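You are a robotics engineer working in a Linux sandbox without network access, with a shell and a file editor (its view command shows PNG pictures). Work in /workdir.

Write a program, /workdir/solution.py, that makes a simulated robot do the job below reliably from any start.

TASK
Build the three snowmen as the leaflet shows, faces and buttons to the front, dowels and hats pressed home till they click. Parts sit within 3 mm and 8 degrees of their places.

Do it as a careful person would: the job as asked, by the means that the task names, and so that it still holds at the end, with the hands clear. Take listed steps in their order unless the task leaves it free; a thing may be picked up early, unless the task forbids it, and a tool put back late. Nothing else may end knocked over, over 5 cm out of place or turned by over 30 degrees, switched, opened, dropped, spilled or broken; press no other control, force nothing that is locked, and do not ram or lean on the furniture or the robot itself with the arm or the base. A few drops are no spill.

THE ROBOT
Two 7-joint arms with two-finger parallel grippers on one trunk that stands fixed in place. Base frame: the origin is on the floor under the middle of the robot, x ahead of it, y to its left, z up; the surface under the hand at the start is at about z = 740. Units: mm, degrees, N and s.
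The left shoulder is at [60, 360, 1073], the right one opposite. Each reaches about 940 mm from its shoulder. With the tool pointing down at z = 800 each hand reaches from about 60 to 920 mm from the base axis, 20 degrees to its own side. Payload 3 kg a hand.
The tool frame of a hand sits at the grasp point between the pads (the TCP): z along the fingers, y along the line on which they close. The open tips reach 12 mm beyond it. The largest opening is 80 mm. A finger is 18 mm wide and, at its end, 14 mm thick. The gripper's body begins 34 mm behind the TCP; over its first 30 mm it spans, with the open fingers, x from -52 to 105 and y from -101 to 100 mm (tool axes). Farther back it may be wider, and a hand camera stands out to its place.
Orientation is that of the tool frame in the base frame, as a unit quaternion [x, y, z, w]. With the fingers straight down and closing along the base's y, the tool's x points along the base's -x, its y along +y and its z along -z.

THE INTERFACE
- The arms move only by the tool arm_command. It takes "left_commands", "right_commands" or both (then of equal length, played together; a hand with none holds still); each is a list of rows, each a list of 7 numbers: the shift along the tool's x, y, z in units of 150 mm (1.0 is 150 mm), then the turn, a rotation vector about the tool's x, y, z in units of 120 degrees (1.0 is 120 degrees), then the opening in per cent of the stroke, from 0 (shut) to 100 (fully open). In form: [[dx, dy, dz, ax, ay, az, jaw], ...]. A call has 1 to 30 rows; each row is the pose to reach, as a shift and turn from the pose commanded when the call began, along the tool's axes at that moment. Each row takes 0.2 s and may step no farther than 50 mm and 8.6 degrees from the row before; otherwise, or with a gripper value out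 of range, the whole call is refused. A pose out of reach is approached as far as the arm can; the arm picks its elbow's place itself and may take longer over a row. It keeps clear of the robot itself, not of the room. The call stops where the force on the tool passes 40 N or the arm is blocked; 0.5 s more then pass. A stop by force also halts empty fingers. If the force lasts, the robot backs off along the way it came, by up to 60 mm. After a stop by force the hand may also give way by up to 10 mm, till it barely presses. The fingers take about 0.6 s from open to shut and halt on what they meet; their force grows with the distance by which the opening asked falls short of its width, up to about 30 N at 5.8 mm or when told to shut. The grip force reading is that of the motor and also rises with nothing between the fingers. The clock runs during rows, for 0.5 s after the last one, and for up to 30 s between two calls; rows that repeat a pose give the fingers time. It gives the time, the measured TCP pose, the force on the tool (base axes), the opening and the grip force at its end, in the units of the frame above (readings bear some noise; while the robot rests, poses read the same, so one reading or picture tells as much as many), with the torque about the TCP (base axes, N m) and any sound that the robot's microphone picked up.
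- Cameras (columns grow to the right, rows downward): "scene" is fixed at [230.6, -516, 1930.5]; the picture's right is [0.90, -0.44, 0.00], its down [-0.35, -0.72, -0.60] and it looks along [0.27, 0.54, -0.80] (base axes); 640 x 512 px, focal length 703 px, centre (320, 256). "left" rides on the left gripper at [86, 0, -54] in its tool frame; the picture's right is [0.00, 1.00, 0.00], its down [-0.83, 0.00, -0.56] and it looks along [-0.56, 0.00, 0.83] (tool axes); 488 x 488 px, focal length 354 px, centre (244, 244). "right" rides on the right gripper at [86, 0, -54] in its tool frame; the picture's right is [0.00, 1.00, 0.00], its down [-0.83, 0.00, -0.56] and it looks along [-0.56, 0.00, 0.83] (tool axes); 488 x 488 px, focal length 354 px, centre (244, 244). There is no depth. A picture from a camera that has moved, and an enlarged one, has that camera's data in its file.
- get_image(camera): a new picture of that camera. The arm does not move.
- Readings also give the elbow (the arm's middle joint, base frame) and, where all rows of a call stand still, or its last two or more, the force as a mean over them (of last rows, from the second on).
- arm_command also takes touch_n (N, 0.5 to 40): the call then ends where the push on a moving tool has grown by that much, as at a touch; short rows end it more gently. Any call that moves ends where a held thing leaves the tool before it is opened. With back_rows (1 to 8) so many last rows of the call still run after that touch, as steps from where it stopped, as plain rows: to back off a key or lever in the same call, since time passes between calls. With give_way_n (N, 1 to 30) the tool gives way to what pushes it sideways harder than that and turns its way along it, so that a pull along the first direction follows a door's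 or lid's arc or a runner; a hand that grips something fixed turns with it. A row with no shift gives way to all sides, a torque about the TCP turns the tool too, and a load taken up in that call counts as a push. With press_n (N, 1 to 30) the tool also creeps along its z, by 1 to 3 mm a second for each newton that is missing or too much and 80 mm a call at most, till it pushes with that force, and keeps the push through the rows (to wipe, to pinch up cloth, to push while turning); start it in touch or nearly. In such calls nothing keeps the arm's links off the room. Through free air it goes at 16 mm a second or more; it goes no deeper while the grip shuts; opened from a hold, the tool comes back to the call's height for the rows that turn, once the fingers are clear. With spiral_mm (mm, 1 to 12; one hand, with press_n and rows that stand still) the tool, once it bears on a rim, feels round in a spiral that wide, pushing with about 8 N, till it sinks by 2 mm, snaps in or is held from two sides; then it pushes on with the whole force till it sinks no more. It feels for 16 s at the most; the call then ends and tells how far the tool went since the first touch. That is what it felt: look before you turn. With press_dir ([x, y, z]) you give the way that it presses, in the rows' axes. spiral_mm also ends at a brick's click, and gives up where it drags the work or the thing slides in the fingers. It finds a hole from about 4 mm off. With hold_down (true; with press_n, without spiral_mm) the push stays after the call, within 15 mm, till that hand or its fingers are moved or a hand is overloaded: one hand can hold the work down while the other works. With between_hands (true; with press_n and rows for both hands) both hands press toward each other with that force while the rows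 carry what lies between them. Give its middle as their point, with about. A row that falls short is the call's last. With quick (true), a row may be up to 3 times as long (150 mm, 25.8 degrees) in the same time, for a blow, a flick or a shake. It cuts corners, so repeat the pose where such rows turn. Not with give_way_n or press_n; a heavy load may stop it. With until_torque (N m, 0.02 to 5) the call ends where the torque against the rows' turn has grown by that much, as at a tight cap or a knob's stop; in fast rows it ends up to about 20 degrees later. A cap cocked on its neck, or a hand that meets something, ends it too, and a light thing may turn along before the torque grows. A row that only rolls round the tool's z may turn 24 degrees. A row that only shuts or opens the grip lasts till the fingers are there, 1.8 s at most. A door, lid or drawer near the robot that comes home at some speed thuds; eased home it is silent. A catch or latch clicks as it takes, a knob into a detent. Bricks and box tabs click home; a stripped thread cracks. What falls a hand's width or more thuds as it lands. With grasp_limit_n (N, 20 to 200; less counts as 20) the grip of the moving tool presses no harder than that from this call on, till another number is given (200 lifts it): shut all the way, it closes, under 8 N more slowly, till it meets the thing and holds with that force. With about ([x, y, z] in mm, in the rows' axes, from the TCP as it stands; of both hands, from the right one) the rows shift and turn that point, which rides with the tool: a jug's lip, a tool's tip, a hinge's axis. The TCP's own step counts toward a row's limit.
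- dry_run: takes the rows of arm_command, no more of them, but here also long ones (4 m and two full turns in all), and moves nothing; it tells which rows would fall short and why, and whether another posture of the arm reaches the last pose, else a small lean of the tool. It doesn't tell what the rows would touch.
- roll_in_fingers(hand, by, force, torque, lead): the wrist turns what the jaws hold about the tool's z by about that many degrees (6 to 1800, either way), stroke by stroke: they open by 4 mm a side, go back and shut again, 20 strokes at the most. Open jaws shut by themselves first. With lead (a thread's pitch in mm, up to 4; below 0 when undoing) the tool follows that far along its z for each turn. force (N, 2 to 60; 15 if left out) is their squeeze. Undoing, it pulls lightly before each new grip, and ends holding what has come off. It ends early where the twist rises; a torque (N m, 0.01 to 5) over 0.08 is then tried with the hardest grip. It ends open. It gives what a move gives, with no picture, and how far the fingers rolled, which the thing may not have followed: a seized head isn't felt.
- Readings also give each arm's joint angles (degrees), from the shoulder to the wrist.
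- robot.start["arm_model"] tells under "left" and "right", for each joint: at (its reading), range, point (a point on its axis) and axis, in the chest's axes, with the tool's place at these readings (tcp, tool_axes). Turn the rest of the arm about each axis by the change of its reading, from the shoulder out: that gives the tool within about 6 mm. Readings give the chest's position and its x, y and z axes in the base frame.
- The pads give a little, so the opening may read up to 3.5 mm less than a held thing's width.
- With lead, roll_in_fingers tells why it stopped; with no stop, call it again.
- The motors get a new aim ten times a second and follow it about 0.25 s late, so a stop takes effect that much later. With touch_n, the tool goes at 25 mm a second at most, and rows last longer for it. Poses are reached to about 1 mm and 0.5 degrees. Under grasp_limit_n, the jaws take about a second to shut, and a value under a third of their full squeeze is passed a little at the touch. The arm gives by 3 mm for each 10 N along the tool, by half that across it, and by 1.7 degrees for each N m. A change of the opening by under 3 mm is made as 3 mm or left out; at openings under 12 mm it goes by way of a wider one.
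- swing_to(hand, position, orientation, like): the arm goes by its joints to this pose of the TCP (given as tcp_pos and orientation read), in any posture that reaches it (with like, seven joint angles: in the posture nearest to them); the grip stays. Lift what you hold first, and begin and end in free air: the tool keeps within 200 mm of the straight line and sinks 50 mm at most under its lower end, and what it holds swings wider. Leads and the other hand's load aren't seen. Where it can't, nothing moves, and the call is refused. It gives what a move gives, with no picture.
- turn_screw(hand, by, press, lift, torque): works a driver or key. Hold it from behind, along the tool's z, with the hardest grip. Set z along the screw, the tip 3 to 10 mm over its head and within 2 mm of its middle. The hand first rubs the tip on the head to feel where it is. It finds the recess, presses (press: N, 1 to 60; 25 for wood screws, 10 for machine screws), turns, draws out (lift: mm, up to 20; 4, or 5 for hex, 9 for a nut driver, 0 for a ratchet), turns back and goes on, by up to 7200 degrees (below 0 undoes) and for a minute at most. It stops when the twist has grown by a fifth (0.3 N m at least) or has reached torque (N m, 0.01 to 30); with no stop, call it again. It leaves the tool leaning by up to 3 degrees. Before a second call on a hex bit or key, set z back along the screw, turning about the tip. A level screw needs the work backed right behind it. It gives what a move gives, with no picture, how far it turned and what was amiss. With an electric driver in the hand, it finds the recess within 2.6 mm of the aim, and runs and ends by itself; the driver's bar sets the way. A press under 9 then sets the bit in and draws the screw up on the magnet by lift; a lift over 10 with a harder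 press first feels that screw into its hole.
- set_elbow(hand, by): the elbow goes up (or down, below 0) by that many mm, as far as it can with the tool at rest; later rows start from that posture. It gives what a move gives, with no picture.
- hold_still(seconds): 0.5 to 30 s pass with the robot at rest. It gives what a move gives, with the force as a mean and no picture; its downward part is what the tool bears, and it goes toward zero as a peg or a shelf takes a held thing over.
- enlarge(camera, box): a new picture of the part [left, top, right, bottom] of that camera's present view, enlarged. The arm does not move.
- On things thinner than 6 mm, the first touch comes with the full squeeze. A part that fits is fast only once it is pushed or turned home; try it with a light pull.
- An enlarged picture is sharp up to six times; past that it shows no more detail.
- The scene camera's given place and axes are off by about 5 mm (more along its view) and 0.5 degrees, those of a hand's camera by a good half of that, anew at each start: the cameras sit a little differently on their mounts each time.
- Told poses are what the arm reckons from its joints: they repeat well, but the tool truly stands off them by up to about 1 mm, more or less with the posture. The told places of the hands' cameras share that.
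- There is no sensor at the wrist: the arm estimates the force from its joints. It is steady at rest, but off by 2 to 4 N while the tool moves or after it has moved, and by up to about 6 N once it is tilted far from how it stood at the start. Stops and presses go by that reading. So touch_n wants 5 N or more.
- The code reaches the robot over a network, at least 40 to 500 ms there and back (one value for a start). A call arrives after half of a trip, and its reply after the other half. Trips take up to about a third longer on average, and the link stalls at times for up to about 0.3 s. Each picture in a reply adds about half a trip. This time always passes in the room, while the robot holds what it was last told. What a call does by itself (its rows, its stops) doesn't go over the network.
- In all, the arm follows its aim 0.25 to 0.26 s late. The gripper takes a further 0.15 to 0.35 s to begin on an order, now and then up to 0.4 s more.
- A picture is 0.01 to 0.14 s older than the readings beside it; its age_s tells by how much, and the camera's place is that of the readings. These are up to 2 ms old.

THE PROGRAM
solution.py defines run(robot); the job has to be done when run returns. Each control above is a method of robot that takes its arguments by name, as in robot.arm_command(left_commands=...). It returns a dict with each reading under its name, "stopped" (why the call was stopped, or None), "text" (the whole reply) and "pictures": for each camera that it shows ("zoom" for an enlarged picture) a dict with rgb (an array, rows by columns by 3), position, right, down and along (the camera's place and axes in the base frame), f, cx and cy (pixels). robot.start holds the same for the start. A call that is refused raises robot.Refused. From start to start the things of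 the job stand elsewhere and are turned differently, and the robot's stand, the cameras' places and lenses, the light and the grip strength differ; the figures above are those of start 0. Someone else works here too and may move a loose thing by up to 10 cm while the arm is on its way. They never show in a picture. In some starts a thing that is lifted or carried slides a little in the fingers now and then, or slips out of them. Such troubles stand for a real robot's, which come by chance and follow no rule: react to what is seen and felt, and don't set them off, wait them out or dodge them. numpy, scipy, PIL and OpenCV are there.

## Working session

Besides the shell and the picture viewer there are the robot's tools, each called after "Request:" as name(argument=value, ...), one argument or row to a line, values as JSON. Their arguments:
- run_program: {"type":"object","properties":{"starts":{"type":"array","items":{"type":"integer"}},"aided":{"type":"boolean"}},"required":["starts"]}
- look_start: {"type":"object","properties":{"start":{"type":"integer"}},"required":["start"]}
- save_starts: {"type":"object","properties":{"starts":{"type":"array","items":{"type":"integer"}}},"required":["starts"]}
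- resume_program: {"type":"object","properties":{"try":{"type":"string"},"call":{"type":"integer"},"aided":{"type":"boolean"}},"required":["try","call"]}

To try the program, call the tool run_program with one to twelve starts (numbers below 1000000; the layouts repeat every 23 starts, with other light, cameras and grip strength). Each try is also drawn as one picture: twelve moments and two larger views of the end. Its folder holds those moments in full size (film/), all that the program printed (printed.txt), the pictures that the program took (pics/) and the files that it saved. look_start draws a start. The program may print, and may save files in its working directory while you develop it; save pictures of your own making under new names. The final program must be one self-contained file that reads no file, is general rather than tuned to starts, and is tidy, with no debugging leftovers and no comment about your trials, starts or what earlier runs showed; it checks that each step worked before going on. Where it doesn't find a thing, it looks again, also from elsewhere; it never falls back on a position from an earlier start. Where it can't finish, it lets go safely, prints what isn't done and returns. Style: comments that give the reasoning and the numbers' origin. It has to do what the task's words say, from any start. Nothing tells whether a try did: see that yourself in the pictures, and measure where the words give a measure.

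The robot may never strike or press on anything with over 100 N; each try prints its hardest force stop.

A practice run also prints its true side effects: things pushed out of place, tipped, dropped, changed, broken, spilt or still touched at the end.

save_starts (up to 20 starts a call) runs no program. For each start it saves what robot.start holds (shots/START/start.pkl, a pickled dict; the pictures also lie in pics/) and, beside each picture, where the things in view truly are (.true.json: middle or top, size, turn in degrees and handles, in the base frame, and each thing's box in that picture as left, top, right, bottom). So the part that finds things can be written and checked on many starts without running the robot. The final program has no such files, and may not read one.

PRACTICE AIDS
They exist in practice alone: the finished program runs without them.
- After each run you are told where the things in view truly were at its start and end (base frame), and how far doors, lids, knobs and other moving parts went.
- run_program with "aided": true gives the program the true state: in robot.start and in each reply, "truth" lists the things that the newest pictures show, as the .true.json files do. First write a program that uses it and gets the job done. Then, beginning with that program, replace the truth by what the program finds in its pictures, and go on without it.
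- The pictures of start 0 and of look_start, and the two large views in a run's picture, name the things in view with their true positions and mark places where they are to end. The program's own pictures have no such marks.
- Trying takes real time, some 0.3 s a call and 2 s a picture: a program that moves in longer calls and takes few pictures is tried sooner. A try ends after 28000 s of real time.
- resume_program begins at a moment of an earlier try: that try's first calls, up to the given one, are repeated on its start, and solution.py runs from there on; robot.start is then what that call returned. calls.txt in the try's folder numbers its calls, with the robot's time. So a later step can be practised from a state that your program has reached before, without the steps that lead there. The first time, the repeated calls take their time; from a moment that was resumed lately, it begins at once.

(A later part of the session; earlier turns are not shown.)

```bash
    for shape in sorted(BEAD_SHAPES, key=lambda shape: abs(shape.radius - radius))[:1]:
        for place in resting(bench, views[0], uv, 0.93 * shape.radius):
            for _ in range(2):
                result = fit(shape.pieces, place, np.eye(3), views, reach, (20, 20, 1.5), swell_slack=5)
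                measured = shape.radius + result.swell
                before, shape = shape, min(BEAD_SHAPES, key=lambda shape: abs(shape.radius - measured))
                place = views[0].at_height(views[0].project(result.p), place[2] + shape.radius - before.radius)
            found.append((result.support, shape, result.p))
    return max(found, key=lambda entry: entry[0], default=(0, None, None))


def discover_beads(bench, view, free):
    white = ((view.share['white'] > 0.5) & free).astype(np.uint8)
    filled = np.zeros_like(white)
    cv2.drawContours(filled, cv2.findContours(cv2.morphologyEx(white, cv2.MORPH_OPEN, np.ones((5, 5))),
                                              cv2.RETR_EXTERNAL, cv2.CHAIN_APPROX_SIMPLE)[0], -1, 1, -1)
    depth = cv2.distanceTransform(filled, cv2.DIST_L2, 5)
    for _ in range(14):
        _, pixels, _, uv = cv2.minMaxLoc(depth)
        if pixels < 5:
            return
        cv2.circle(depth, uv, int(1.6 * pixels), 0, -1)
        place = view.at_height(uv, TABLE_TOP + 25)
        radius = pixels * view.pixel(place) * (view.ray(uv) @ view.axes[:, 2]) ** 0.3
        if radius > 6:
            support, shape, p = size_up(bench, [view], place, radius + 1, 6)
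            if support > 0.5:
                shown, alike = view.match(shape.pieces, p, np.eye(3))
                if shown > 0.6 and alike > 0.6:
                    yield Thing(shape, p, np.eye(3))


def guesses(bench, view, material, blob):
    """Poses of hats, scarves and dowels that might show as this patch."""
    uv = blob.mean(axis=0)
    area = len(blob) * view.pixel(view.at_height(uv, BASE_TOP)) ** 2
    if material == 'black':
        shapes = [SHAPES['hat', colour] for colour in COLOURS] if area > 200 else []
        turns = [np.eye(3), turn(X, 180), *(turn(Z, np.arange(0, 360, 30)) @ turn(X, SHAPES['hat', 'green'].rests[1]))]
        poses = list(product(shapes, turns))
    elif area > 50:
        # Lying things lie along the patch; a scarf on its edge lies across it.
        flat = view.at_height(blob[::1 + len(blob) // 200], BASE_TOP)
        along = np.linalg.svd(flat - flat.mean(axis=0), full_matrices=False)[2][0]
        scarf, dowel = SHAPES['scarf', material], SHAPES['dowel', material]
        poses = [(scarf, np.eye(3)), (scarf, align(Z, np.cross(Z, along))),
                 (dowel, align(Z, along)), (dowel, align(Z, -along))]
        for foot, holes in ((RACK_FLOOR, bench.point(RACK.middle[0], 0, 0) + np.outer(RACK_HOLES, bench.axes[:, 1])),
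                            (BASE_TOP - SOCKET_DEPTH / 2, [bench.socket(colour) for colour in COLOURS])):
            tip = view.at_height(uv, foot - dowel.low)
            for hole in holes:
                if np.linalg.norm((tip - hole)[:2]) < 22:
                    yield dowel, tip, align(Z, tip - (*hole[:2], foot))
    else:
        poses = []
    for shape, R in poses:
        middle = R[:, 2] * (shape.low + shape.high) / 2 * (shape.kind == 'hat')
        for place in resting(bench, view, uv, shape.stand(R) + middle[2]):
            yield shape, place - middle, R


def refit(thing, views, reach=4.0):
    """A fit with the freedom that the part has where it is: on its surface, or about a dowel's foot."""
    shape, flat = thing.shape, abs(thing.R[2, 2]) > 0.999
    if shape.kind == 'dowel' and thing.R[2, 2] > 0.95:
        play = 0.3 if thing.built else 1.5
        return fit(shape.pieces, thing.p, thing.R, views, reach, (play, play, 0.7), tilt_slack=2, pivot=shape.low)
    return fit(shape.pieces, thing.p, thing.R, views, reach, (20, 20, 1.2),
               tilt_slack=0.01 if flat or shape.is_bead else 8, swell_slack=0.3 if thing.named else 1.0)


def discover_others(bench, view, free):
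    rings = np.array([(*bench.socket(colour), SOCKET_RING + 3) for colour in COLOURS])
    unpainted = free.astype(np.uint8)
    view.discs(unpainted, rings, np.zeros(3))
    for material in ('black',) + COLOURS:
        for blob in view.blobs(material, unpainted > 0):
            options = [Thing(*guess) for guess in guesses(bench, view, material, blob)]
            options.sort(key=lambda thing: -view.match(thing.shape.pieces, thing.p, thing.R)[1])
            best, most = None, 0.0
            for thing in options[:6]:
                thing.p, thing.R, support, swell = refit(thing, [view], 5)
                shown, alike = view.match(thing.shape.pieces, thing.p, thing.R)
                if shown > 0.7 and support > 0.5 and alike > 0.55 and support + alike - abs(swell) / 4 > most:
                    best, most = thing, support + alike - abs(swell) / 4
            if best:
                yield best


def observe(bench, view, skip=()):
    """Brings the bench up to date with a whole picture: drops what is gone, and adds what is new."""
    for thing in [thing for thing in bench.things if thing not in skip and not thing.built]:
        view.hide(bench.balls([thing]))
        shown, alike = view.match(thing.shape.pieces, thing.p, thing.R)
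        pixel = view.pixel(thing.p)
        if shown < 0.6 or not in_sight(bench, view.eye, thing.p):
            continue
        result = refit(thing, [view])
        moved = np.linalg.norm(result.p - thing.p) > 2 + 2 * max(pixel, min(thing.pixel, 2))
        if alike < 0.35 or moved and result.support > 0.5:
            bench.things.remove(thing)
        elif result.support > 0.5 and pixel < 1.3 * thing.pixel:
            thing.p, thing.R, thing.pixel = result.p, result.R, pixel
    for discover in (discover_beads, discover_others):
        view.hide(bench.balls())
        for thing in discover(bench, view, open_table(view, bench)):
            balls = thing.balls()[None]
            # Parts touch at most; one that would lie inside another, or in the furniture, is a false sighting.
            if min(between(balls, bench.balls())[0], bench.room(balls, OBSTACLES[1:])[0] + 6) > -4:
                twin = [other for other in bench.things if other.shape is thing.shape and thing.named]
                if not any(other.built or other in skip or other.pixel < view.pixel(thing.p) / 2 for other in twin):
                    bench.things = [other for other in bench.things if other not in twin] + [thing]
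                    thing.pixel = view.pixel(thing.p)
    for thing in bench.things:
        if not thing.oriented and thing.hint is None and thing not in skip:
            view.hide(bench.balls([thing]))
            spots = [spot for colour in COLOURS + ('orange',) for spot in spots_on(view, thing, colour, 0.1)]
            thing.hint = unit(np.mean(spots, axis=0)) if spots else None


def in_sight(bench, eye, point):
    """Whether no furniture stands between."""
    ray = unit(point - eye) @ bench.axes
    return all(box.entry(bench.local(eye), ray) > np.linalg.norm(point - eye) - 15 for box in OBSTACLES)


def patches_on(view, thing, material, border):
    """Middles (pixels) of the patches of a material on a bead, up to `border` mm beyond its outline."""
    inside = np.zeros_like(view.robot)
    view.paint(inside, thing.p + circle(thing.shape.radius + border, 32) @ align(Z, view.eye - thing.p).T, 1)
    inside = (inside > 0) & (view.front > np.linalg.norm(thing.p - view.eye) - thing.shape.radius)
    least = 2.0 / view.pixel(thing.p) ** 2
    return np.array([blob.mean(axis=0) for blob in view.blobs(material, inside) if len(blob) > least]).reshape(-1, 2)


def spots_on(view, thing, material, least_facing):
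    """Directions from a bead's middle to the spots of a material that face the camera."""
    rays = view.ray(patches_on(view, thing, material, 0.5))
    nearest = view.eye + rays * (rays @ (thing.p - view.eye))[:, None] - thing.p
    facing = np.sqrt(np.maximum(0, 1 - np.sum(nearest ** 2, axis=1) / thing.shape.radius ** 2))
    return (nearest / thing.shape.radius - facing[:, None] * rays)[facing > least_facing]


def find_hole(views, p, radius, axis=None, spread=8.0):
    """A bead's axis (either way along it) from the rim of its hole, and how clear the rim is (0 to 1)."""
    def clearness(axes, step):
        frames, scores = align(Z, axes), np.zeros((len(views), len(axes)))
        for score, view in zip(scores, views):
            ends = axes * np.sign(axes @ (view.eye - p))[:, None] * BEAD_FLAT * radius
            near = np.sum(unit(ends) * unit(view.eye - p - ends), axis=1) > 0.3
            if near.any():
                offset = max(step, 0.8 * view.pixel(p))
                inner, outer = (p + ends[near, None] + circle(BEAD_MOUTH + side, 24) @ frames[near].transpose(0, 2, 1)
                                for side in (-offset, offset))
                uv = view.project(inner), view.project(outer)
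                # The hole is darker than its flat rim; an eighth is a clear step. Buttons are dark but coloured.
                darker = np.clip((sample(view.light, uv[1]) - sample(view.light, uv[0])) / 0.12, -1, 1)
                plain = sample(view.share['white'], uv[1]) * sample(view.share['white'] + view.share['black'], uv[0])
                score[near] = np.mean(darker * plain * view.shows(outer), axis=1)
        return scores

    if axis is None:
        count = np.arange(3500)
        axes = direction(137.508 * count, np.degrees(np.arcsin(count / 3500)))
        axis, spread = axes[(np.maximum(clearness(axes, 0.9), 0) ** 2).sum(axis=0).argmax()], 3.0
    for spread, step in ((spread, 0.6), (spread / 5, 0.35)):
        axes = unit(np.column_stack([*grid(*[np.radians(np.linspace(-spread, spread, 15))] * 2), np.ones(225)]))
        axes = axes @ align(Z, axis).T
        scores = clearness(axes, step)
        total = (np.maximum(scores, 0) ** 2).sum(axis=0)
        axis = unit(np.maximum(total - 0.9 * total.max(), 1e-9) @ axes)
    return axis, scores[:, total.argmax()].max()


def read_marks(views, thing, shapes, axes):
    """Which of these beads, on which of these axes and how turned, puts its spots where the pictures have them.

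    Returns (score, shape, orientation) for each bead and axis, the best first. A spot where it should be
    counts for up to one, and one that is missing or too many counts one against.
    """
    readings, p = [], thing.p
    for shape, axis in product(shapes, axes):
        R = align(Z, axis) @ turn(Z, np.arange(0, 360, 0.5))
        readings.append([np.zeros(len(R)), shape, R])
    for view in views:
        seen = {material: patches_on(view, thing, material, 13 if material == 'orange' else 2)
                for material in COLOURS + ('black', 'orange')}
        plain = {colour: len(spots_on(view, thing, colour, 0.45)) for colour in COLOURS}
        for score, shape, R in readings:
            unexplained = sum(plain.values())
            for material, place in shape.marks:
                points = p + R @ place
                facing = np.sum(unit(points - p) * unit(view.eye - points), axis=1)
                weight = np.clip((facing + 0.3 * (material == 'orange') - 0.15) / 0.3, 0, 1) * view.shows(points)
                apart = cdist(view.project(points), seen[material]).min(axis=1, initial=1e4) * view.pixel(p)
                # A spot is found to about a millimetre, or to 4 degrees round a large bead.
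                near = 1 / (1 + (apart / max(1.2, 0.07 * shape.radius)) ** 2)
                score += weight * (2 * near - 1)
                unexplained = unexplained - (material == shape.colour) * (weight > 0) * (apart < 4) * (plain[shape.colour] > 0)
            score -= np.maximum(unexplained, 0)
    return sorted(((score.max(), shape, R[score.argmax()]) for score, shape, R in readings), key=lambda entry: -entry[0])


def read_bead(bench, views, thing, shapes):
    """Places, names and orients a bead from close pictures, as far as they allow."""
    if thing.named:
        result = refit(thing, views)
        support, thing.p = result.support, result.p
    else:
        support, shape, p = size_up(bench, views, thing.p, thing.shape.radius, 4)
        thing.shape, thing.p = (shape, p) if shape else (thing.shape, thing.p)
    axis, clear = find_hole(views, thing.p, thing.shape.radius)
    if support < 0.4 or clear < 0.3:
        return support
    # A bead that is nearly upright stands on a flat end, so exactly upright.
    axis = Z if abs(axis[2]) > 0.97 else axis * np.sign(axis[2])
    thing.R = align(Z, axis)
    shapes = [thing.shape] if thing.named else [shape for shape in shapes if abs(shape.radius - thing.shape.radius) < 2.6]
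    readings = read_marks(views, thing, shapes, (axis, -axis))
    if readings and readings[0][0] > 0.45 and readings[0][0] > readings[1][0] + 0.5:
        _, thing.shape, thing.R = readings[0]
        thing.named = thing.oriented = True
        thing.p = refit(thing, views).p
    return support
E
python3 - <<'E'
p='/workdir/src/c_world.py'; s=open(p).read()
s=s.replace("RACK = Box((129, 165), (-407, -231), (0, 772))","RACK_TOP, RACK_FLOOR, RACK_HOLES = 772.0, 753.0, (-379.5, -319.5, -259.5)\nRACK = Box((127, 163), (-407, -231), (0, RACK_TOP))");open(p,'w').write(s)
E
cat > tmp/t13.py <<'E'
exec(open('/workdir/tmp/lib.py').read())
class Fake:
    def __init__(s,k): s.start=start(k)
tot=0
for k in range(23):
    r=Fake(k);b=Bench();L,R=Arm(r,'left',b),Arm(r,'right',b);L.other,R.other=R,L;T=truth(k)
    vs=[L.seen(r.start['pictures']['left']),R.seen(r.start['pictures']['right']),View(r.start['pictures']['scene'])]
    fs=[find_base(v) for v in vs]
    for col,dy in(('red',0),('green',-70),('blue',70)):
        if f'{col} scarf ring' in T: o=np.array(T[f'{col} scarf ring']['centre'])*[1,1,0]-[145,dy+.5,0]
    print(k,[None if f is None else (f[0]-o)[:2].round().tolist() for f in fs],end=' ')
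    b.origin=o;t=time.time()
    for v in vs[:2]: observe(b,v)
    out=[]
    for th in b.things:
        n=min(T,key=lambda n:np.linalg.norm((T[n]['centre']-th.p)[:2]));d=np.linalg.norm((T[n]['centre']-th.p)[:2]);w=n.split()
        ok=d<9 and (th.shape.is_bead and w[2] in BEADS and abs(SHAPES[w[2],w[0]].radius-th.shape.radius)<2.1 or th.shape.colour==w[0] and th.shape.kind in w)
        if not ok: out.append((th.shape.name,b.local(th.p).round().tolist(),round(th.R[2,2],1),n,round(d)))
    tot+=len(b.things)
    print(len(b.things),round(time.time()-t,1),out)
print(tot)
E
python3 tmp/t13.py
```

```text
0 [None, None, None] 22 1.5 [('green head', [35.0, 477.0, 754.0], np.float64(1.0), 'green cheeked head', 9), ('green belly', [151.0, 453.0, 762.0], np.float64(1.0), 'green buttoned belly', 12), ('blue head', [205.0, -34.0, 762.0], np.float64(1.0), 'red scarf ring', 69), ('blue head', [73.0, -478.0, 753.0], np.float64(1.0), 'green tipped dowel', 122), ('blue head', [45.0, -507.0, 753.0], np.float64(1.0), 'red banded hat', 150), ('blue head', [241.0, -279.0, 753.0], np.float64(1.0), 'red tipped dowel', 104), ('blue head', [92.0, -548.0, 753.0], np.float64(1.0), 'green tipped dowel', 176), ('blue head', [289.0, -288.0, 753.0], np.float64(1.0), 'red tipped dowel', 148), ('blue head', [313.0, -289.0, 753.0], np.float64(1.0), 'red tipped dowel', 171), ('blue hat', [16.0, -286.0, 764.0], np.float64(1.0), 'red banded hat', 73), ('red hat', [154.0, -390.0, 763.0], np.float64(-0.3), 'green tipped dowel', 14), ('red scarf', [390.0, -370.0, 758.0], np.float64(-0.1), 'green tipped dowel', 245), ('green scarf', [340.0, -453.0, 756.0], np.float64(0.0), 'green tipped dowel', 209), ('blue scarf', [332.0, -266.0, 754.0], np.float64(-0.1), 'red tipped dowel', 195)]
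1 [None, [-5.0, -8.0], [12.0, -6.0]] 20 1.5 [('red ball', [43.0, 435.0, 766.0], np.float64(1.0), 'red buttoned ball', 11), ('green head', [214.0, 224.0, 763.0], np.float64(1.0), 'green cheeked head', 18), ('blue head', [124.0, 397.0, 762.0], np.float64(1.0), 'green buttoned belly', 12), ('red dowel', [135.0, 9.0, 760.0], np.float64(-0.1), 'red scarf ring', 13), ('blue head', [43.0, -538.0, 753.0], np.float64(1.0), 'red banded hat', 181), ('blue head', [48.0, -512.0, 753.0], np.float64(1.0), 'red banded hat', 156), ('blue head', [229.0, -285.0, 753.0], np.float64(1.0), 'red tipped dowel', 91), ('blue head', [314.0, -294.0, 753.0], np.float64(1.0), 'red tipped dowel', 170), ('blue hat', [12.0, -290.0, 764.0], np.float64(1.0), 'red banded hat', 70), ('red scarf', [406.0, -382.0, 758.0], np.float64(-0.0), 'green tipped dowel', 261), ('blue scarf', [361.0, -285.0, 754.0], np.float64(-0.0), 'red tipped dowel', 219)]
2 [None, [-4.0, -5.0], [-5.0, -14.0]] 23 1.7 [('green head', [219.0, -140.0, 762.0], np.float64(1.0), 'green scarf ring', 102), ('blue head', [42.0, -524.0, 753.0], np.float64(1.0), 'green tipped dowel', 178), ('blue head', [45.0, -498.0, 753.0], np.float64(1.0), 'green tipped dowel', 155), ('blue head', [93.0, -538.0, 753.0], np.float64(1.0), 'green tipped dowel', 167), ('green head', [225.0, -168.0, 755.0], np.float64(1.0), 'green scarf ring', 127), ('blue head', [204.0, -93.0, 762.0], np.float64(1.0), 'green scarf ring', 64), ('blue head', [217.0, -72.0, 753.0], np.float64(1.0), 'green scarf ring', 72), ('blue head', [218.0, -40.0, 753.0], np.float64(1.0), 'green scarf ring', 79), ('blue hat', [9.0, -266.0, 764.0], np.float64(1.0), 'green banded hat', 59), ('red scarf', [382.0, -368.0, 758.0], np.float64(-0.1), 'green tipped dowel', 237), ('green scarf', [336.0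, -444.0, 756.0], np.float64(0.0), 'green tipped dowel', 202), ('blue scarf', [301.0, -269.0, 754.0], np.float64(-0.1), 'red tipped dowel', 164)]
3 [[-4.0, -2.0], None, [1.0, 6.0]] 16 2.5 [('blue head', [222.0, -41.0, 753.0], np.float64(1.0), 'green scarf ring', 82), ('blue head', [82.0, -536.0, 753.0], np.float64(1.0), 'green tipped dowel', 168), ('blue head', [277.0, -279.0, 753.0], np.float64(1.0), 'red tipped dowel', 138), ('blue head', [72.0, -477.0, 753.0], np.float64(1.0), 'green tipped dowel', 122), ('green hat', [6.0, -356.0, 756.0], np.float64(-1.0), 'red banded hat', 10), ('blue hat', [12.0, -284.0, 764.0], np.float64(1.0), 'green banded hat', 65), ('red scarf', [348.0, -327.0, 758.0], np.float64(-0.1), 'red tipped dowel', 203), ('green scarf', [301.0, -430.0, 756.0], np.float64(0.0), 'green tipped dowel', 164), ('blue scarf', [99.0, -492.0, 754.0], np.float64(-0.1), 'green tipped dowel', 122)]
4 [None, None, [4.0, -2.0]] 18 1.2 [('green ball', [-104.0, 389.0, 762.0], np.float64(1.0), 'green buttoned ball', 14), ('blue ball', [245.0, 226.0, 757.0], np.float64(1.0), 'blue buttoned ball', 11), ('red head', [191.0, 394.0, 766.0], np.float64(1.0), 'green buttoned belly', 16), ('blue head', [40.0, -501.0, 753.0], np.float64(1.0), 'red banded hat', 144), ('blue head', [75.0, -482.0, 753.0], np.float64(1.0), 'green tipped dowel', 124), ('green belly', [236.0, -287.0, 758.0], np.float64(1.0), 'red tipped dowel', 97), ('blue head', [271.0, -300.0, 753.0], np.float64(1.0), 'red tipped dowel', 128), ('blue head', [227.0, -248.0, 762.0], np.float64(1.0), 'red tipped dowel', 109), ('blue hat', [16.0, -288.0, 764.0], np.float64(1.0), 'red banded hat', 72), ('red scarf', [327.0, -369.0, 758.0], np.float64(0.0), 'green tipped dowel', 182), ('blue scarf', [272.0, -264.0, 754.0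], np.float64(-0.1), 'red tipped dowel', 139)]
5 [[-4.0, -2.0], None, [-4.0, 1.0]] 17 1.4 [('red scarf', [136.0, 8.0, 767.0], np.float64(-0.0), 'red scarf ring', 12), ('green head', [250.0, -301.0, 754.0], np.float64(1.0), 'red tipped dowel', 107), ('blue head', [49.0, -515.0, 753.0], np.float64(1.0), 'red banded hat', 159), ('blue head', [76.0, -484.0, 753.0], np.float64(1.0), 'green tipped dowel', 125), ('blue head', [303.0, -314.0, 753.0], np.float64(1.0), 'red tipped dowel', 158), ('blue hat', [342.0, -294.0, 751.0], np.float64(-0.3), 'red tipped dowel', 199), ('green hat', [333.0, -249.0, 752.0], np.float64(-0.3), 'red tipped dowel', 201), ('blue scarf', [355.0, -275.0, 754.0], np.float64(0.1), 'red tipped dowel', 215)]
6 [[-2.0, -1.0], None, [3.0, -2.0]] 20 1.2 [('blue head', [73.0, -479.0, 752.0], np.float64(1.0), 'green tipped dowel', 123), ('blue head', [42.0, -502.0, 753.0], np.float64(1.0), 'red banded hat', 145), ('blue head', [85.0, -537.0, 753.0], np.float64(1.0), 'green tipped dowel', 168), ('blue head', [224.0, -93.0, 753.0], np.float64(1.0), 'green scarf ring', 83), ('blue head', [226.0, -63.0, 753.0], np.float64(1.0), 'green scarf ring', 81), ('blue head', [227.0, -37.0, 753.0], np.float64(1.0), 'green scarf ring', 88), ('blue hat', [7.0, -283.0, 755.0], np.float64(-1.0), 'green banded hat', 74), ('red scarf', [303.0, -371.0, 758.0], np.float64(0.1), 'green tipped dowel', 158), ('blue dowel', [275.0, -275.0, 744.0], np.float64(-0.0), 'red tipped dowel', 138)]
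7 [None, [-4.0, -13.0], [-1.0, 1.0]] 26 1.9 [('blue head', [-110.0, 350.0, 752.0], np.float64(1.0), 'blue cheeked head', 11), ('blue ball', [210.0, 210.0, 758.0], np.float64(1.0), 'blue buttoned ball', 10), ('blue head', [235.0, -149.0, 753.0], np.float64(1.0), 'green scarf ring', 120), ('blue head', [70.0, -479.0, 752.0], np.float64(1.0), 'green tipped dowel', 124), ('blue head', [29.0, -605.0, 753.0], np.float64(1.0), 'red banded hat', 246), ('blue head', [40.0, -532.0, 753.0], np.float64(1.0), 'red banded hat', 174), ('blue head', [45.0, -504.0, 753.0], np.float64(1.0), 'red banded hat', 148), ('green head', [229.0, -283.0, 755.0], np.float64(1.0), 'red tipped dowel', 92), ('blue head', [66.0, -612.0, 753.0], np.float64(1.0), 'green tipped dowel', 245), ('blue head', [96.0, -577.0, 753.0], np.float64(1.0), 'green tipped dowel', 204), ('blue head', [205.0, -86.0, 762.0], np.float64(1.0), 'green scarf ring', 62), ('blue head', [219.0, -65.0, 753.0], np.float64(1.0), 'green scarf ring', 74), ('blue head', [231.0, -247.0, 753.0], np.float64(1.0), 'red tipped dowel', 112), ('blue hat', [12.0, -289.0, 764.0], np.float64(1.0), 'green banded hat', 68), ('red scarf', [391.0, -359.0, 758.0], np.float64(0.0), 'green tipped dowel', 247), ('green scarf', [355.0, -441.0, 756.0], np.float64(0.0), 'green tipped dowel', 219), ('blue scarf', [301.0, -268.0, 754.0], np.float64(-0.0), 'red tipped dowel', 164)]
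8 [[-1.0, 6.0], None, [10.0, 25.0]] 16 1.4 [('blue head', [219.0, -166.0, 762.0], np.float64(1.0), 'green scarf ring', 121), ('blue head', [231.0, -277.0, 753.0], np.float64(1.0), 'red tipped dowel', 96), ('green hat', [7.0, -352.0, 756.0], np.float64(-1.0), 'red banded hat', 10), ('blue hat', [8.0, -282.0, 755.0], np.float64(-1.0), 'green banded hat', 74), ('red scarf', [264.0, -360.0, 758.0], np.float64(-0.1), 'green tipped dowel', 121), ('green scarf', [235.0, -441.0, 756.0], np.float64(0.1), 'green tipped dowel', 109), ('blue scarf', [225.0, -258.0, 754.0], np.float64(0.1), 'red tipped dowel', 100)]
9 [[-1.0, 2.0], None, [-5.0, -3.0]] 14 1.2 [('blue head', [74.0, -475.0, 753.0], np.float64(1.0), 'green tipped dowel', 119), ('blue head', [310.0, -308.0, 753.0], np.float64(1.0), 'red tipped dowel', 165), ('blue hat', [304.0, -283.0, 751.0], np.float64(-0.3), 'red tipped dowel', 163), ('red scarf', [380.0, -372.0, 758.0], np.float64(0.1), 'green tipped dowel', 235), ('blue scarf', [295.0, -263.0, 754.0], np.float64(0.1), 'red tipped dowel', 160)]
10 [None, None, [-5.0, -13.0]] 15 0.9 [('blue head', [9.0, 175.0, 762.0], np.float64(1.0), 'blue cheeked head', 11), ('blue head', [43.0, -499.0, 752.0], np.float64(1.0), 'red banded hat', 142), ('blue head', [42.0, -580.0, 753.0], np.float64(1.0), 'red banded hat', 222), ('red scarf', [262.0, -317.0, 758.0], np.float64(-0.1), 'red tipped dowel', 117), ('green scarf', [241.0, -404.0, 756.0], np.float64(-0.1), 'green tipped dowel', 99), ('blue dowel', [64.0, -534.0, 744.0], np.float64(-0.0), 'green tipped dowel', 174), ('blue scarf', [220.0, -238.0, 763.0], np.float64(0.1), 'red tipped dowel', 111)]
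11 [None, None, None] 17 1.2 [('blue ball', [209.0, 213.0, 758.0], np.float64(1.0), 'blue buttoned ball', 13), ('blue head', [214.0, 54.0, 762.0], np.float64(1.0), 'blue scarf ring', 71), ('green head', [239.0, -290.0, 754.0], np.float64(1.0), 'red tipped dowel', 99), ('blue head', [74.0, -477.0, 753.0], np.float64(1.0), 'green tipped dowel', 121), ('blue head', [287.0, -303.0, 753.0], np.float64(1.0), 'red tipped dowel', 143), ('blue head', [227.0, -60.0, 753.0], np.float64(1.0), 'green scarf ring', 83), ('blue head', [223.0, 31.0, 753.0], np.float64(1.0), 'red scarf ring', 84), ('red scarf', [279.0, -369.0, 758.0], np.float64(0.1), 'green tipped dowel', 134), ('green scarf', [254.0, -449.0, 756.0], np.float64(0.1), 'green tipped dowel', 129), ('blue scarf', [242.0, -269.0, 754.0], np.float64(0.1), 'red tipped dowel', 110)]
12 [[-1.0, 3.0], None, [12.0, 4.0]] 21 1.6 [('red ball', [57.0, 439.0, 766.0], np.float64(1.0), 'red buttoned ball', 11), ('blue head', [234.0, -223.0, 753.0], np.float64(1.0), 'red tipped dowel', 132), ('green head', [161.0, 510.0, 753.0], np.float64(1.0), 'red cheeked head', 9), ('blue head', [222.0, -201.0, 762.0], np.float64(1.0), 'red tipped dowel', 141), ('blue head', [45.0, -503.0, 753.0], np.float64(1.0), 'red banded hat', 146), ('blue head', [77.0, -479.0, 753.0], np.float64(1.0), 'green tipped dowel', 120), ('blue belly', [243.0, -273.0, 755.0], np.float64(1.0), 'red tipped dowel', 109), ('blue head', [90.0, -547.0, 753.0], np.float64(1.0), 'green tipped dowel', 176), ('blue head', [282.0, -282.0, 753.0], np.float64(1.0), 'red tipped dowel', 142), ('blue hat', [18.0, -284.0, 764.0], np.float64(1.0), 'red banded hat', 76), ('red hat', [157.0, -396.0, 763.0], np.float64(-0.3), 'green tipped dowel', 20), ('red scarf', [338.0, -346.0, 758.0], np.float64(-0.1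), 'red tipped dowel', 195), ('green scarf', [306.0, -437.0, 756.0], np.float64(-0.1), 'green tipped dowel', 171), ('blue scarf', [277.0, -249.0, 754.0], np.float64(-0.1), 'red tipped dowel', 150)]
13 [None, None, [3.0, 1.0]] 21 1.9 [('blue head', [211.0, -90.0, 762.0], np.float64(1.0), 'green scarf ring', 69), ('blue head', [212.0, -66.0, 762.0], np.float64(1.0), 'green scarf ring', 67), ('red head', [235.0, -274.0, 757.0], np.float64(1.0), 'red tipped dowel', 101), ('blue head', [43.0, -500.0, 753.0], np.float64(1.0), 'red banded hat', 148), ('blue head', [40.0, -527.0, 753.0], np.float64(1.0), 'red banded hat', 173), ('blue head', [89.0, -572.0, 753.0], np.float64(1.0), 'green tipped dowel', 200), ('blue head', [88.0, -539.0, 753.0], np.float64(1.0), 'green tipped dowel', 170), ('blue hat', [16.0, -285.0, 764.0], np.float64(1.0), 'red banded hat', 74), ('red scarf', [338.0, -337.0, 758.0], np.float64(0.1), 'red tipped dowel', 193), ('green scarf', [303.0, -423.0, 756.0], np.float64(0.0), 'green tipped dowel', 164), ('blue scarf', [285.0, -248.0, 754.0], np.float64(-0.1), 'red tipped dowel', 157)]
14 [None, None, [9.0, -2.0]] 17 1.5 [('blue belly', [43.0, 183.0, 764.0], np.float64(1.0), 'green cheeked head', 10), ('blue head', [-36.0, 215.0, 761.0], np.float64(1.0), 'blue cheeked head', 10), ('blue belly', [209.0, 213.0, 763.0], np.float64(1.0), 'blue buttoned belly', 16), ('blue head', [68.0, -472.0, 753.0], np.float64(1.0), 'green tipped dowel', 120), ('blue head', [44.0, -503.0, 753.0], np.float64(1.0), 'red banded hat', 146), ('blue head', [214.0, -276.0, 762.0], np.float64(1.0), 'red tipped dowel', 82), ('blue head', [360.0, -285.0, 753.0], np.float64(1.0), 'red tipped dowel', 218), ('blue head', [219.0, -78.0, 753.0], np.float64(1.0), 'green scarf ring', 75), ('blue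 hat', [12.0, -283.0, 764.0], np.float64(1.0), 'green banded hat', 68), ('green scarf', [367.0, -453.0, 756.0], np.float64(-0.0), 'green tipped dowel', 234), ('blue scarf', [325.0, -265.0, 754.0], np.float64(0.0), 'red tipped dowel', 188)]
15 [None, None, [-9.0, 2.0]] 16 1.3 [('blue head', [34.0, -499.0, 753.0], np.float64(1.0), 'red banded hat', 137), ('green head', [226.0, -302.0, 754.0], np.float64(1.0), 'red tipped dowel', 83), ('blue head', [222.0, -82.0, 753.0], np.float64(1.0), 'green scarf ring', 78), ('blue hat', [6.0, -296.0, 764.0], np.float64(1.0), 'red banded hat', 71), ('red hat', [282.0, -281.0, 754.0], np.float64(-0.3), 'red tipped dowel', 142), ('red scarf', [298.0, -373.0, 758.0], np.float64(-0.1), 'green tipped dowel', 153), ('blue scarf', [256.0, -276.0, 754.0], np.float64(-0.1), 'red tipped dowel', 119)]
16 [None, None, [-1.0, -3.0]] 19 1.3 [('blue head', [34.0, -493.0, 753.0], np.float64(1.0), 'red banded hat', 135), ('blue head', [81.0, -502.0, 753.0], np.float64(1.0), 'green tipped dowel', 139), ('blue head', [68.0, -474.0, 753.0], np.float64(1.0), 'green tipped dowel', 122), ('blue head', [218.0, -256.0, 762.0], np.float64(1.0), 'red tipped dowel', 97), ('blue head', [209.0, -93.0, 762.0], np.float64(1.0), 'green scarf ring', 68), ('blue hat', [5.0, -277.0, 760.0], np.float64(-0.4), 'green banded hat', 68), ('red scarf', [345.0, -389.0, 758.0], np.float64(0.1), 'green tipped dowel', 201), ('blue scarf', [282.0, -283.0, 754.0], np.float64(0.1), 'red tipped dowel', 142)]
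17 [[0.0, 7.0], None, [-12.0, 2.0]] 16 1.0 [('blue head', [35.0, -496.0, 752.0], np.float64(1.0), 'red banded hat', 138), ('blue head', [-9.0, -204.0, 762.0], np.float64(1.0), 'green banded hat', 7), ('blue head', [227.0, -256.0, 762.0], np.float64(1.0), 'red tipped dowel', 104), ('blue head', [227.0, -220.0, 762.0], np.float64(1.0), 'red tipped dowel', 129), ('green scarf', [283.0, -423.0, 756.0], np.float64(0.1), 'green tipped dowel', 144), ('blue scarf', [95.0, -490.0, 754.0], np.float64(-0.1), 'green tipped dowel', 121)]
18 [[4.0, -2.0], None, [7.0, -9.0]] 14 1.1 [('blue head', [-197.0, 384.0, 753.0], np.float64(1.0), 'blue cheeked head', 10), ('blue head', [237.0, -261.0, 753.0], np.float64(1.0), 'red tipped dowel', 109), ('blue hat', [17.0, -283.0, 764.0], np.float64(1.0), 'red banded hat', 77), ('green scarf', [155.0, -66.0, 753.0], np.float64(1.0), 'green scarf ring', 11), ('blue scarf', [290.0, -294.0, 754.0], np.float64(0.1), 'red tipped dowel', 147)]
19 [None, None, [7.0, 2.0]] 17 1.3 [('blue belly', [173.0, 355.0, 764.0], np.float64(1.0), 'green cheeked head', 11), ('blue head', [64.0, -470.0, 753.0], np.float64(1.0), 'red banded hat', 121), ('blue head', [211.0, -254.0, 762.0], np.float64(1.0), 'red tipped dowel', 94), ('blue head', [214.0, -102.0, 753.0], np.float64(1.0), 'green scarf ring', 76), ('blue hat', [10.0, -284.0, 764.0], np.float64(1.0), 'green banded hat', 68), ('blue scarf', [350.0, -294.0, 754.0], np.float64(-0.1), 'red tipped dowel', 207)]
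20 [None, None, [2.0, 1.0]] 21 1.4 [('blue belly', [48.0, 267.0, 764.0], np.float64(1.0), 'green cheeked head', 10), ('blue head', [220.0, -93.0, 753.0], np.float64(1.0), 'green scarf ring', 79), ('blue head', [212.0, -48.0, 762.0], np.float64(1.0), 'green scarf ring', 71), ('blue head', [43.0, -504.0, 753.0], np.float64(1.0), 'red banded hat', 147), ('blue head', [234.0, -279.0, 753.0], np.float64(1.0), 'red tipped dowel', 98), ('blue head', [88.0, -540.0, 753.0], np.float64(1.0), 'green tipped dowel', 170), ('blue head', [273.0, -286.0, 753.0], np.float64(1.0), 'red tipped dowel', 132), ('blue hat', [30.0, -270.0, 764.0], np.float64(1.0), 'green banded hat', 70), ('red scarf', [372.0, -364.0, 758.0], np.float64(0.1), 'green tipped dowel', 228), ('green scarf', [309.0, -445.0, 756.0], np.float64(0.1), 'green tipped dowel', 177), ('blue scarf', [279.0, -261.0, 754.0], np.float64(0.1), 'red tipped dowel', 146)]
21 [None, None, None] 20 1.5 [('blue head', [216.0, -102.0, 762.0], np.float64(1.0), 'green scarf ring', 79), ('blue head', [228.0, -52.0, 753.0], np.float64(1.0), 'green scarf ring', 85), ('blue head', [220.0, -134.0, 762.0], np.float64(1.0), 'green scarf ring', 99), ('blue head', [227.0, -77.0, 753.0], np.float64(1.0), 'green scarf ring', 83), ('blue head', [80.0, -485.0, 753.0], np.float64(1.0), 'green tipped dowel', 124), ('green head', [243.0, -258.0, 755.0], np.float64(1.0), 'blue tipped dowel', 98), ('blue hat', [421.0, -446.0, 751.0], np.float64(-0.3), 'green tipped dowel', 284), ('red scarf', [389.0, -404.0, 758.0], np.float64(-0.0), 'green tipped dowel', 245), ('green scarf', [158.0, -67.0, 753.0], np.float64(1.0), 'green scarf ring', 13), ('blue scarf', [306.0, -288.0, 754.0], np.float64(-0.1), 'blue tipped dowel', 164)]
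22 [[1.0, -4.0], None, None] 16 1.7 [('blue head', [194.0, 317.0, 761.0], np.float64(1.0), 'blue buttoned belly', 11), ('blue head', [162.0, 223.0, 761.0], np.float64(1.0), 'green cheeked head', 15), ('blue head', [39.0, -494.0, 753.0], np.float64(1.0), 'red banded hat', 137), ('blue head', [73.0, -474.0, 753.0], np.float64(1.0), 'green tipped dowel', 119), ('green hat', [15.0, -361.0, 762.0], np.float64(-0.4), 'red banded hat', 2), ('blue hat', [15.0, -283.0, 764.0], np.float64(1.0), 'red banded hat', 77), ('red scarf', [304.0, -365.0, 758.0], np.float64(0.1), 'green tipped dowel', 159), ('green scarf', [264.0, -442.0, 756.0], np.float64(0.1), 'green tipped dowel', 135), ('blue dowel', [266.0, -263.0, 744.0], np.float64(0.0), 'red tipped dowel', 133)]
422
```

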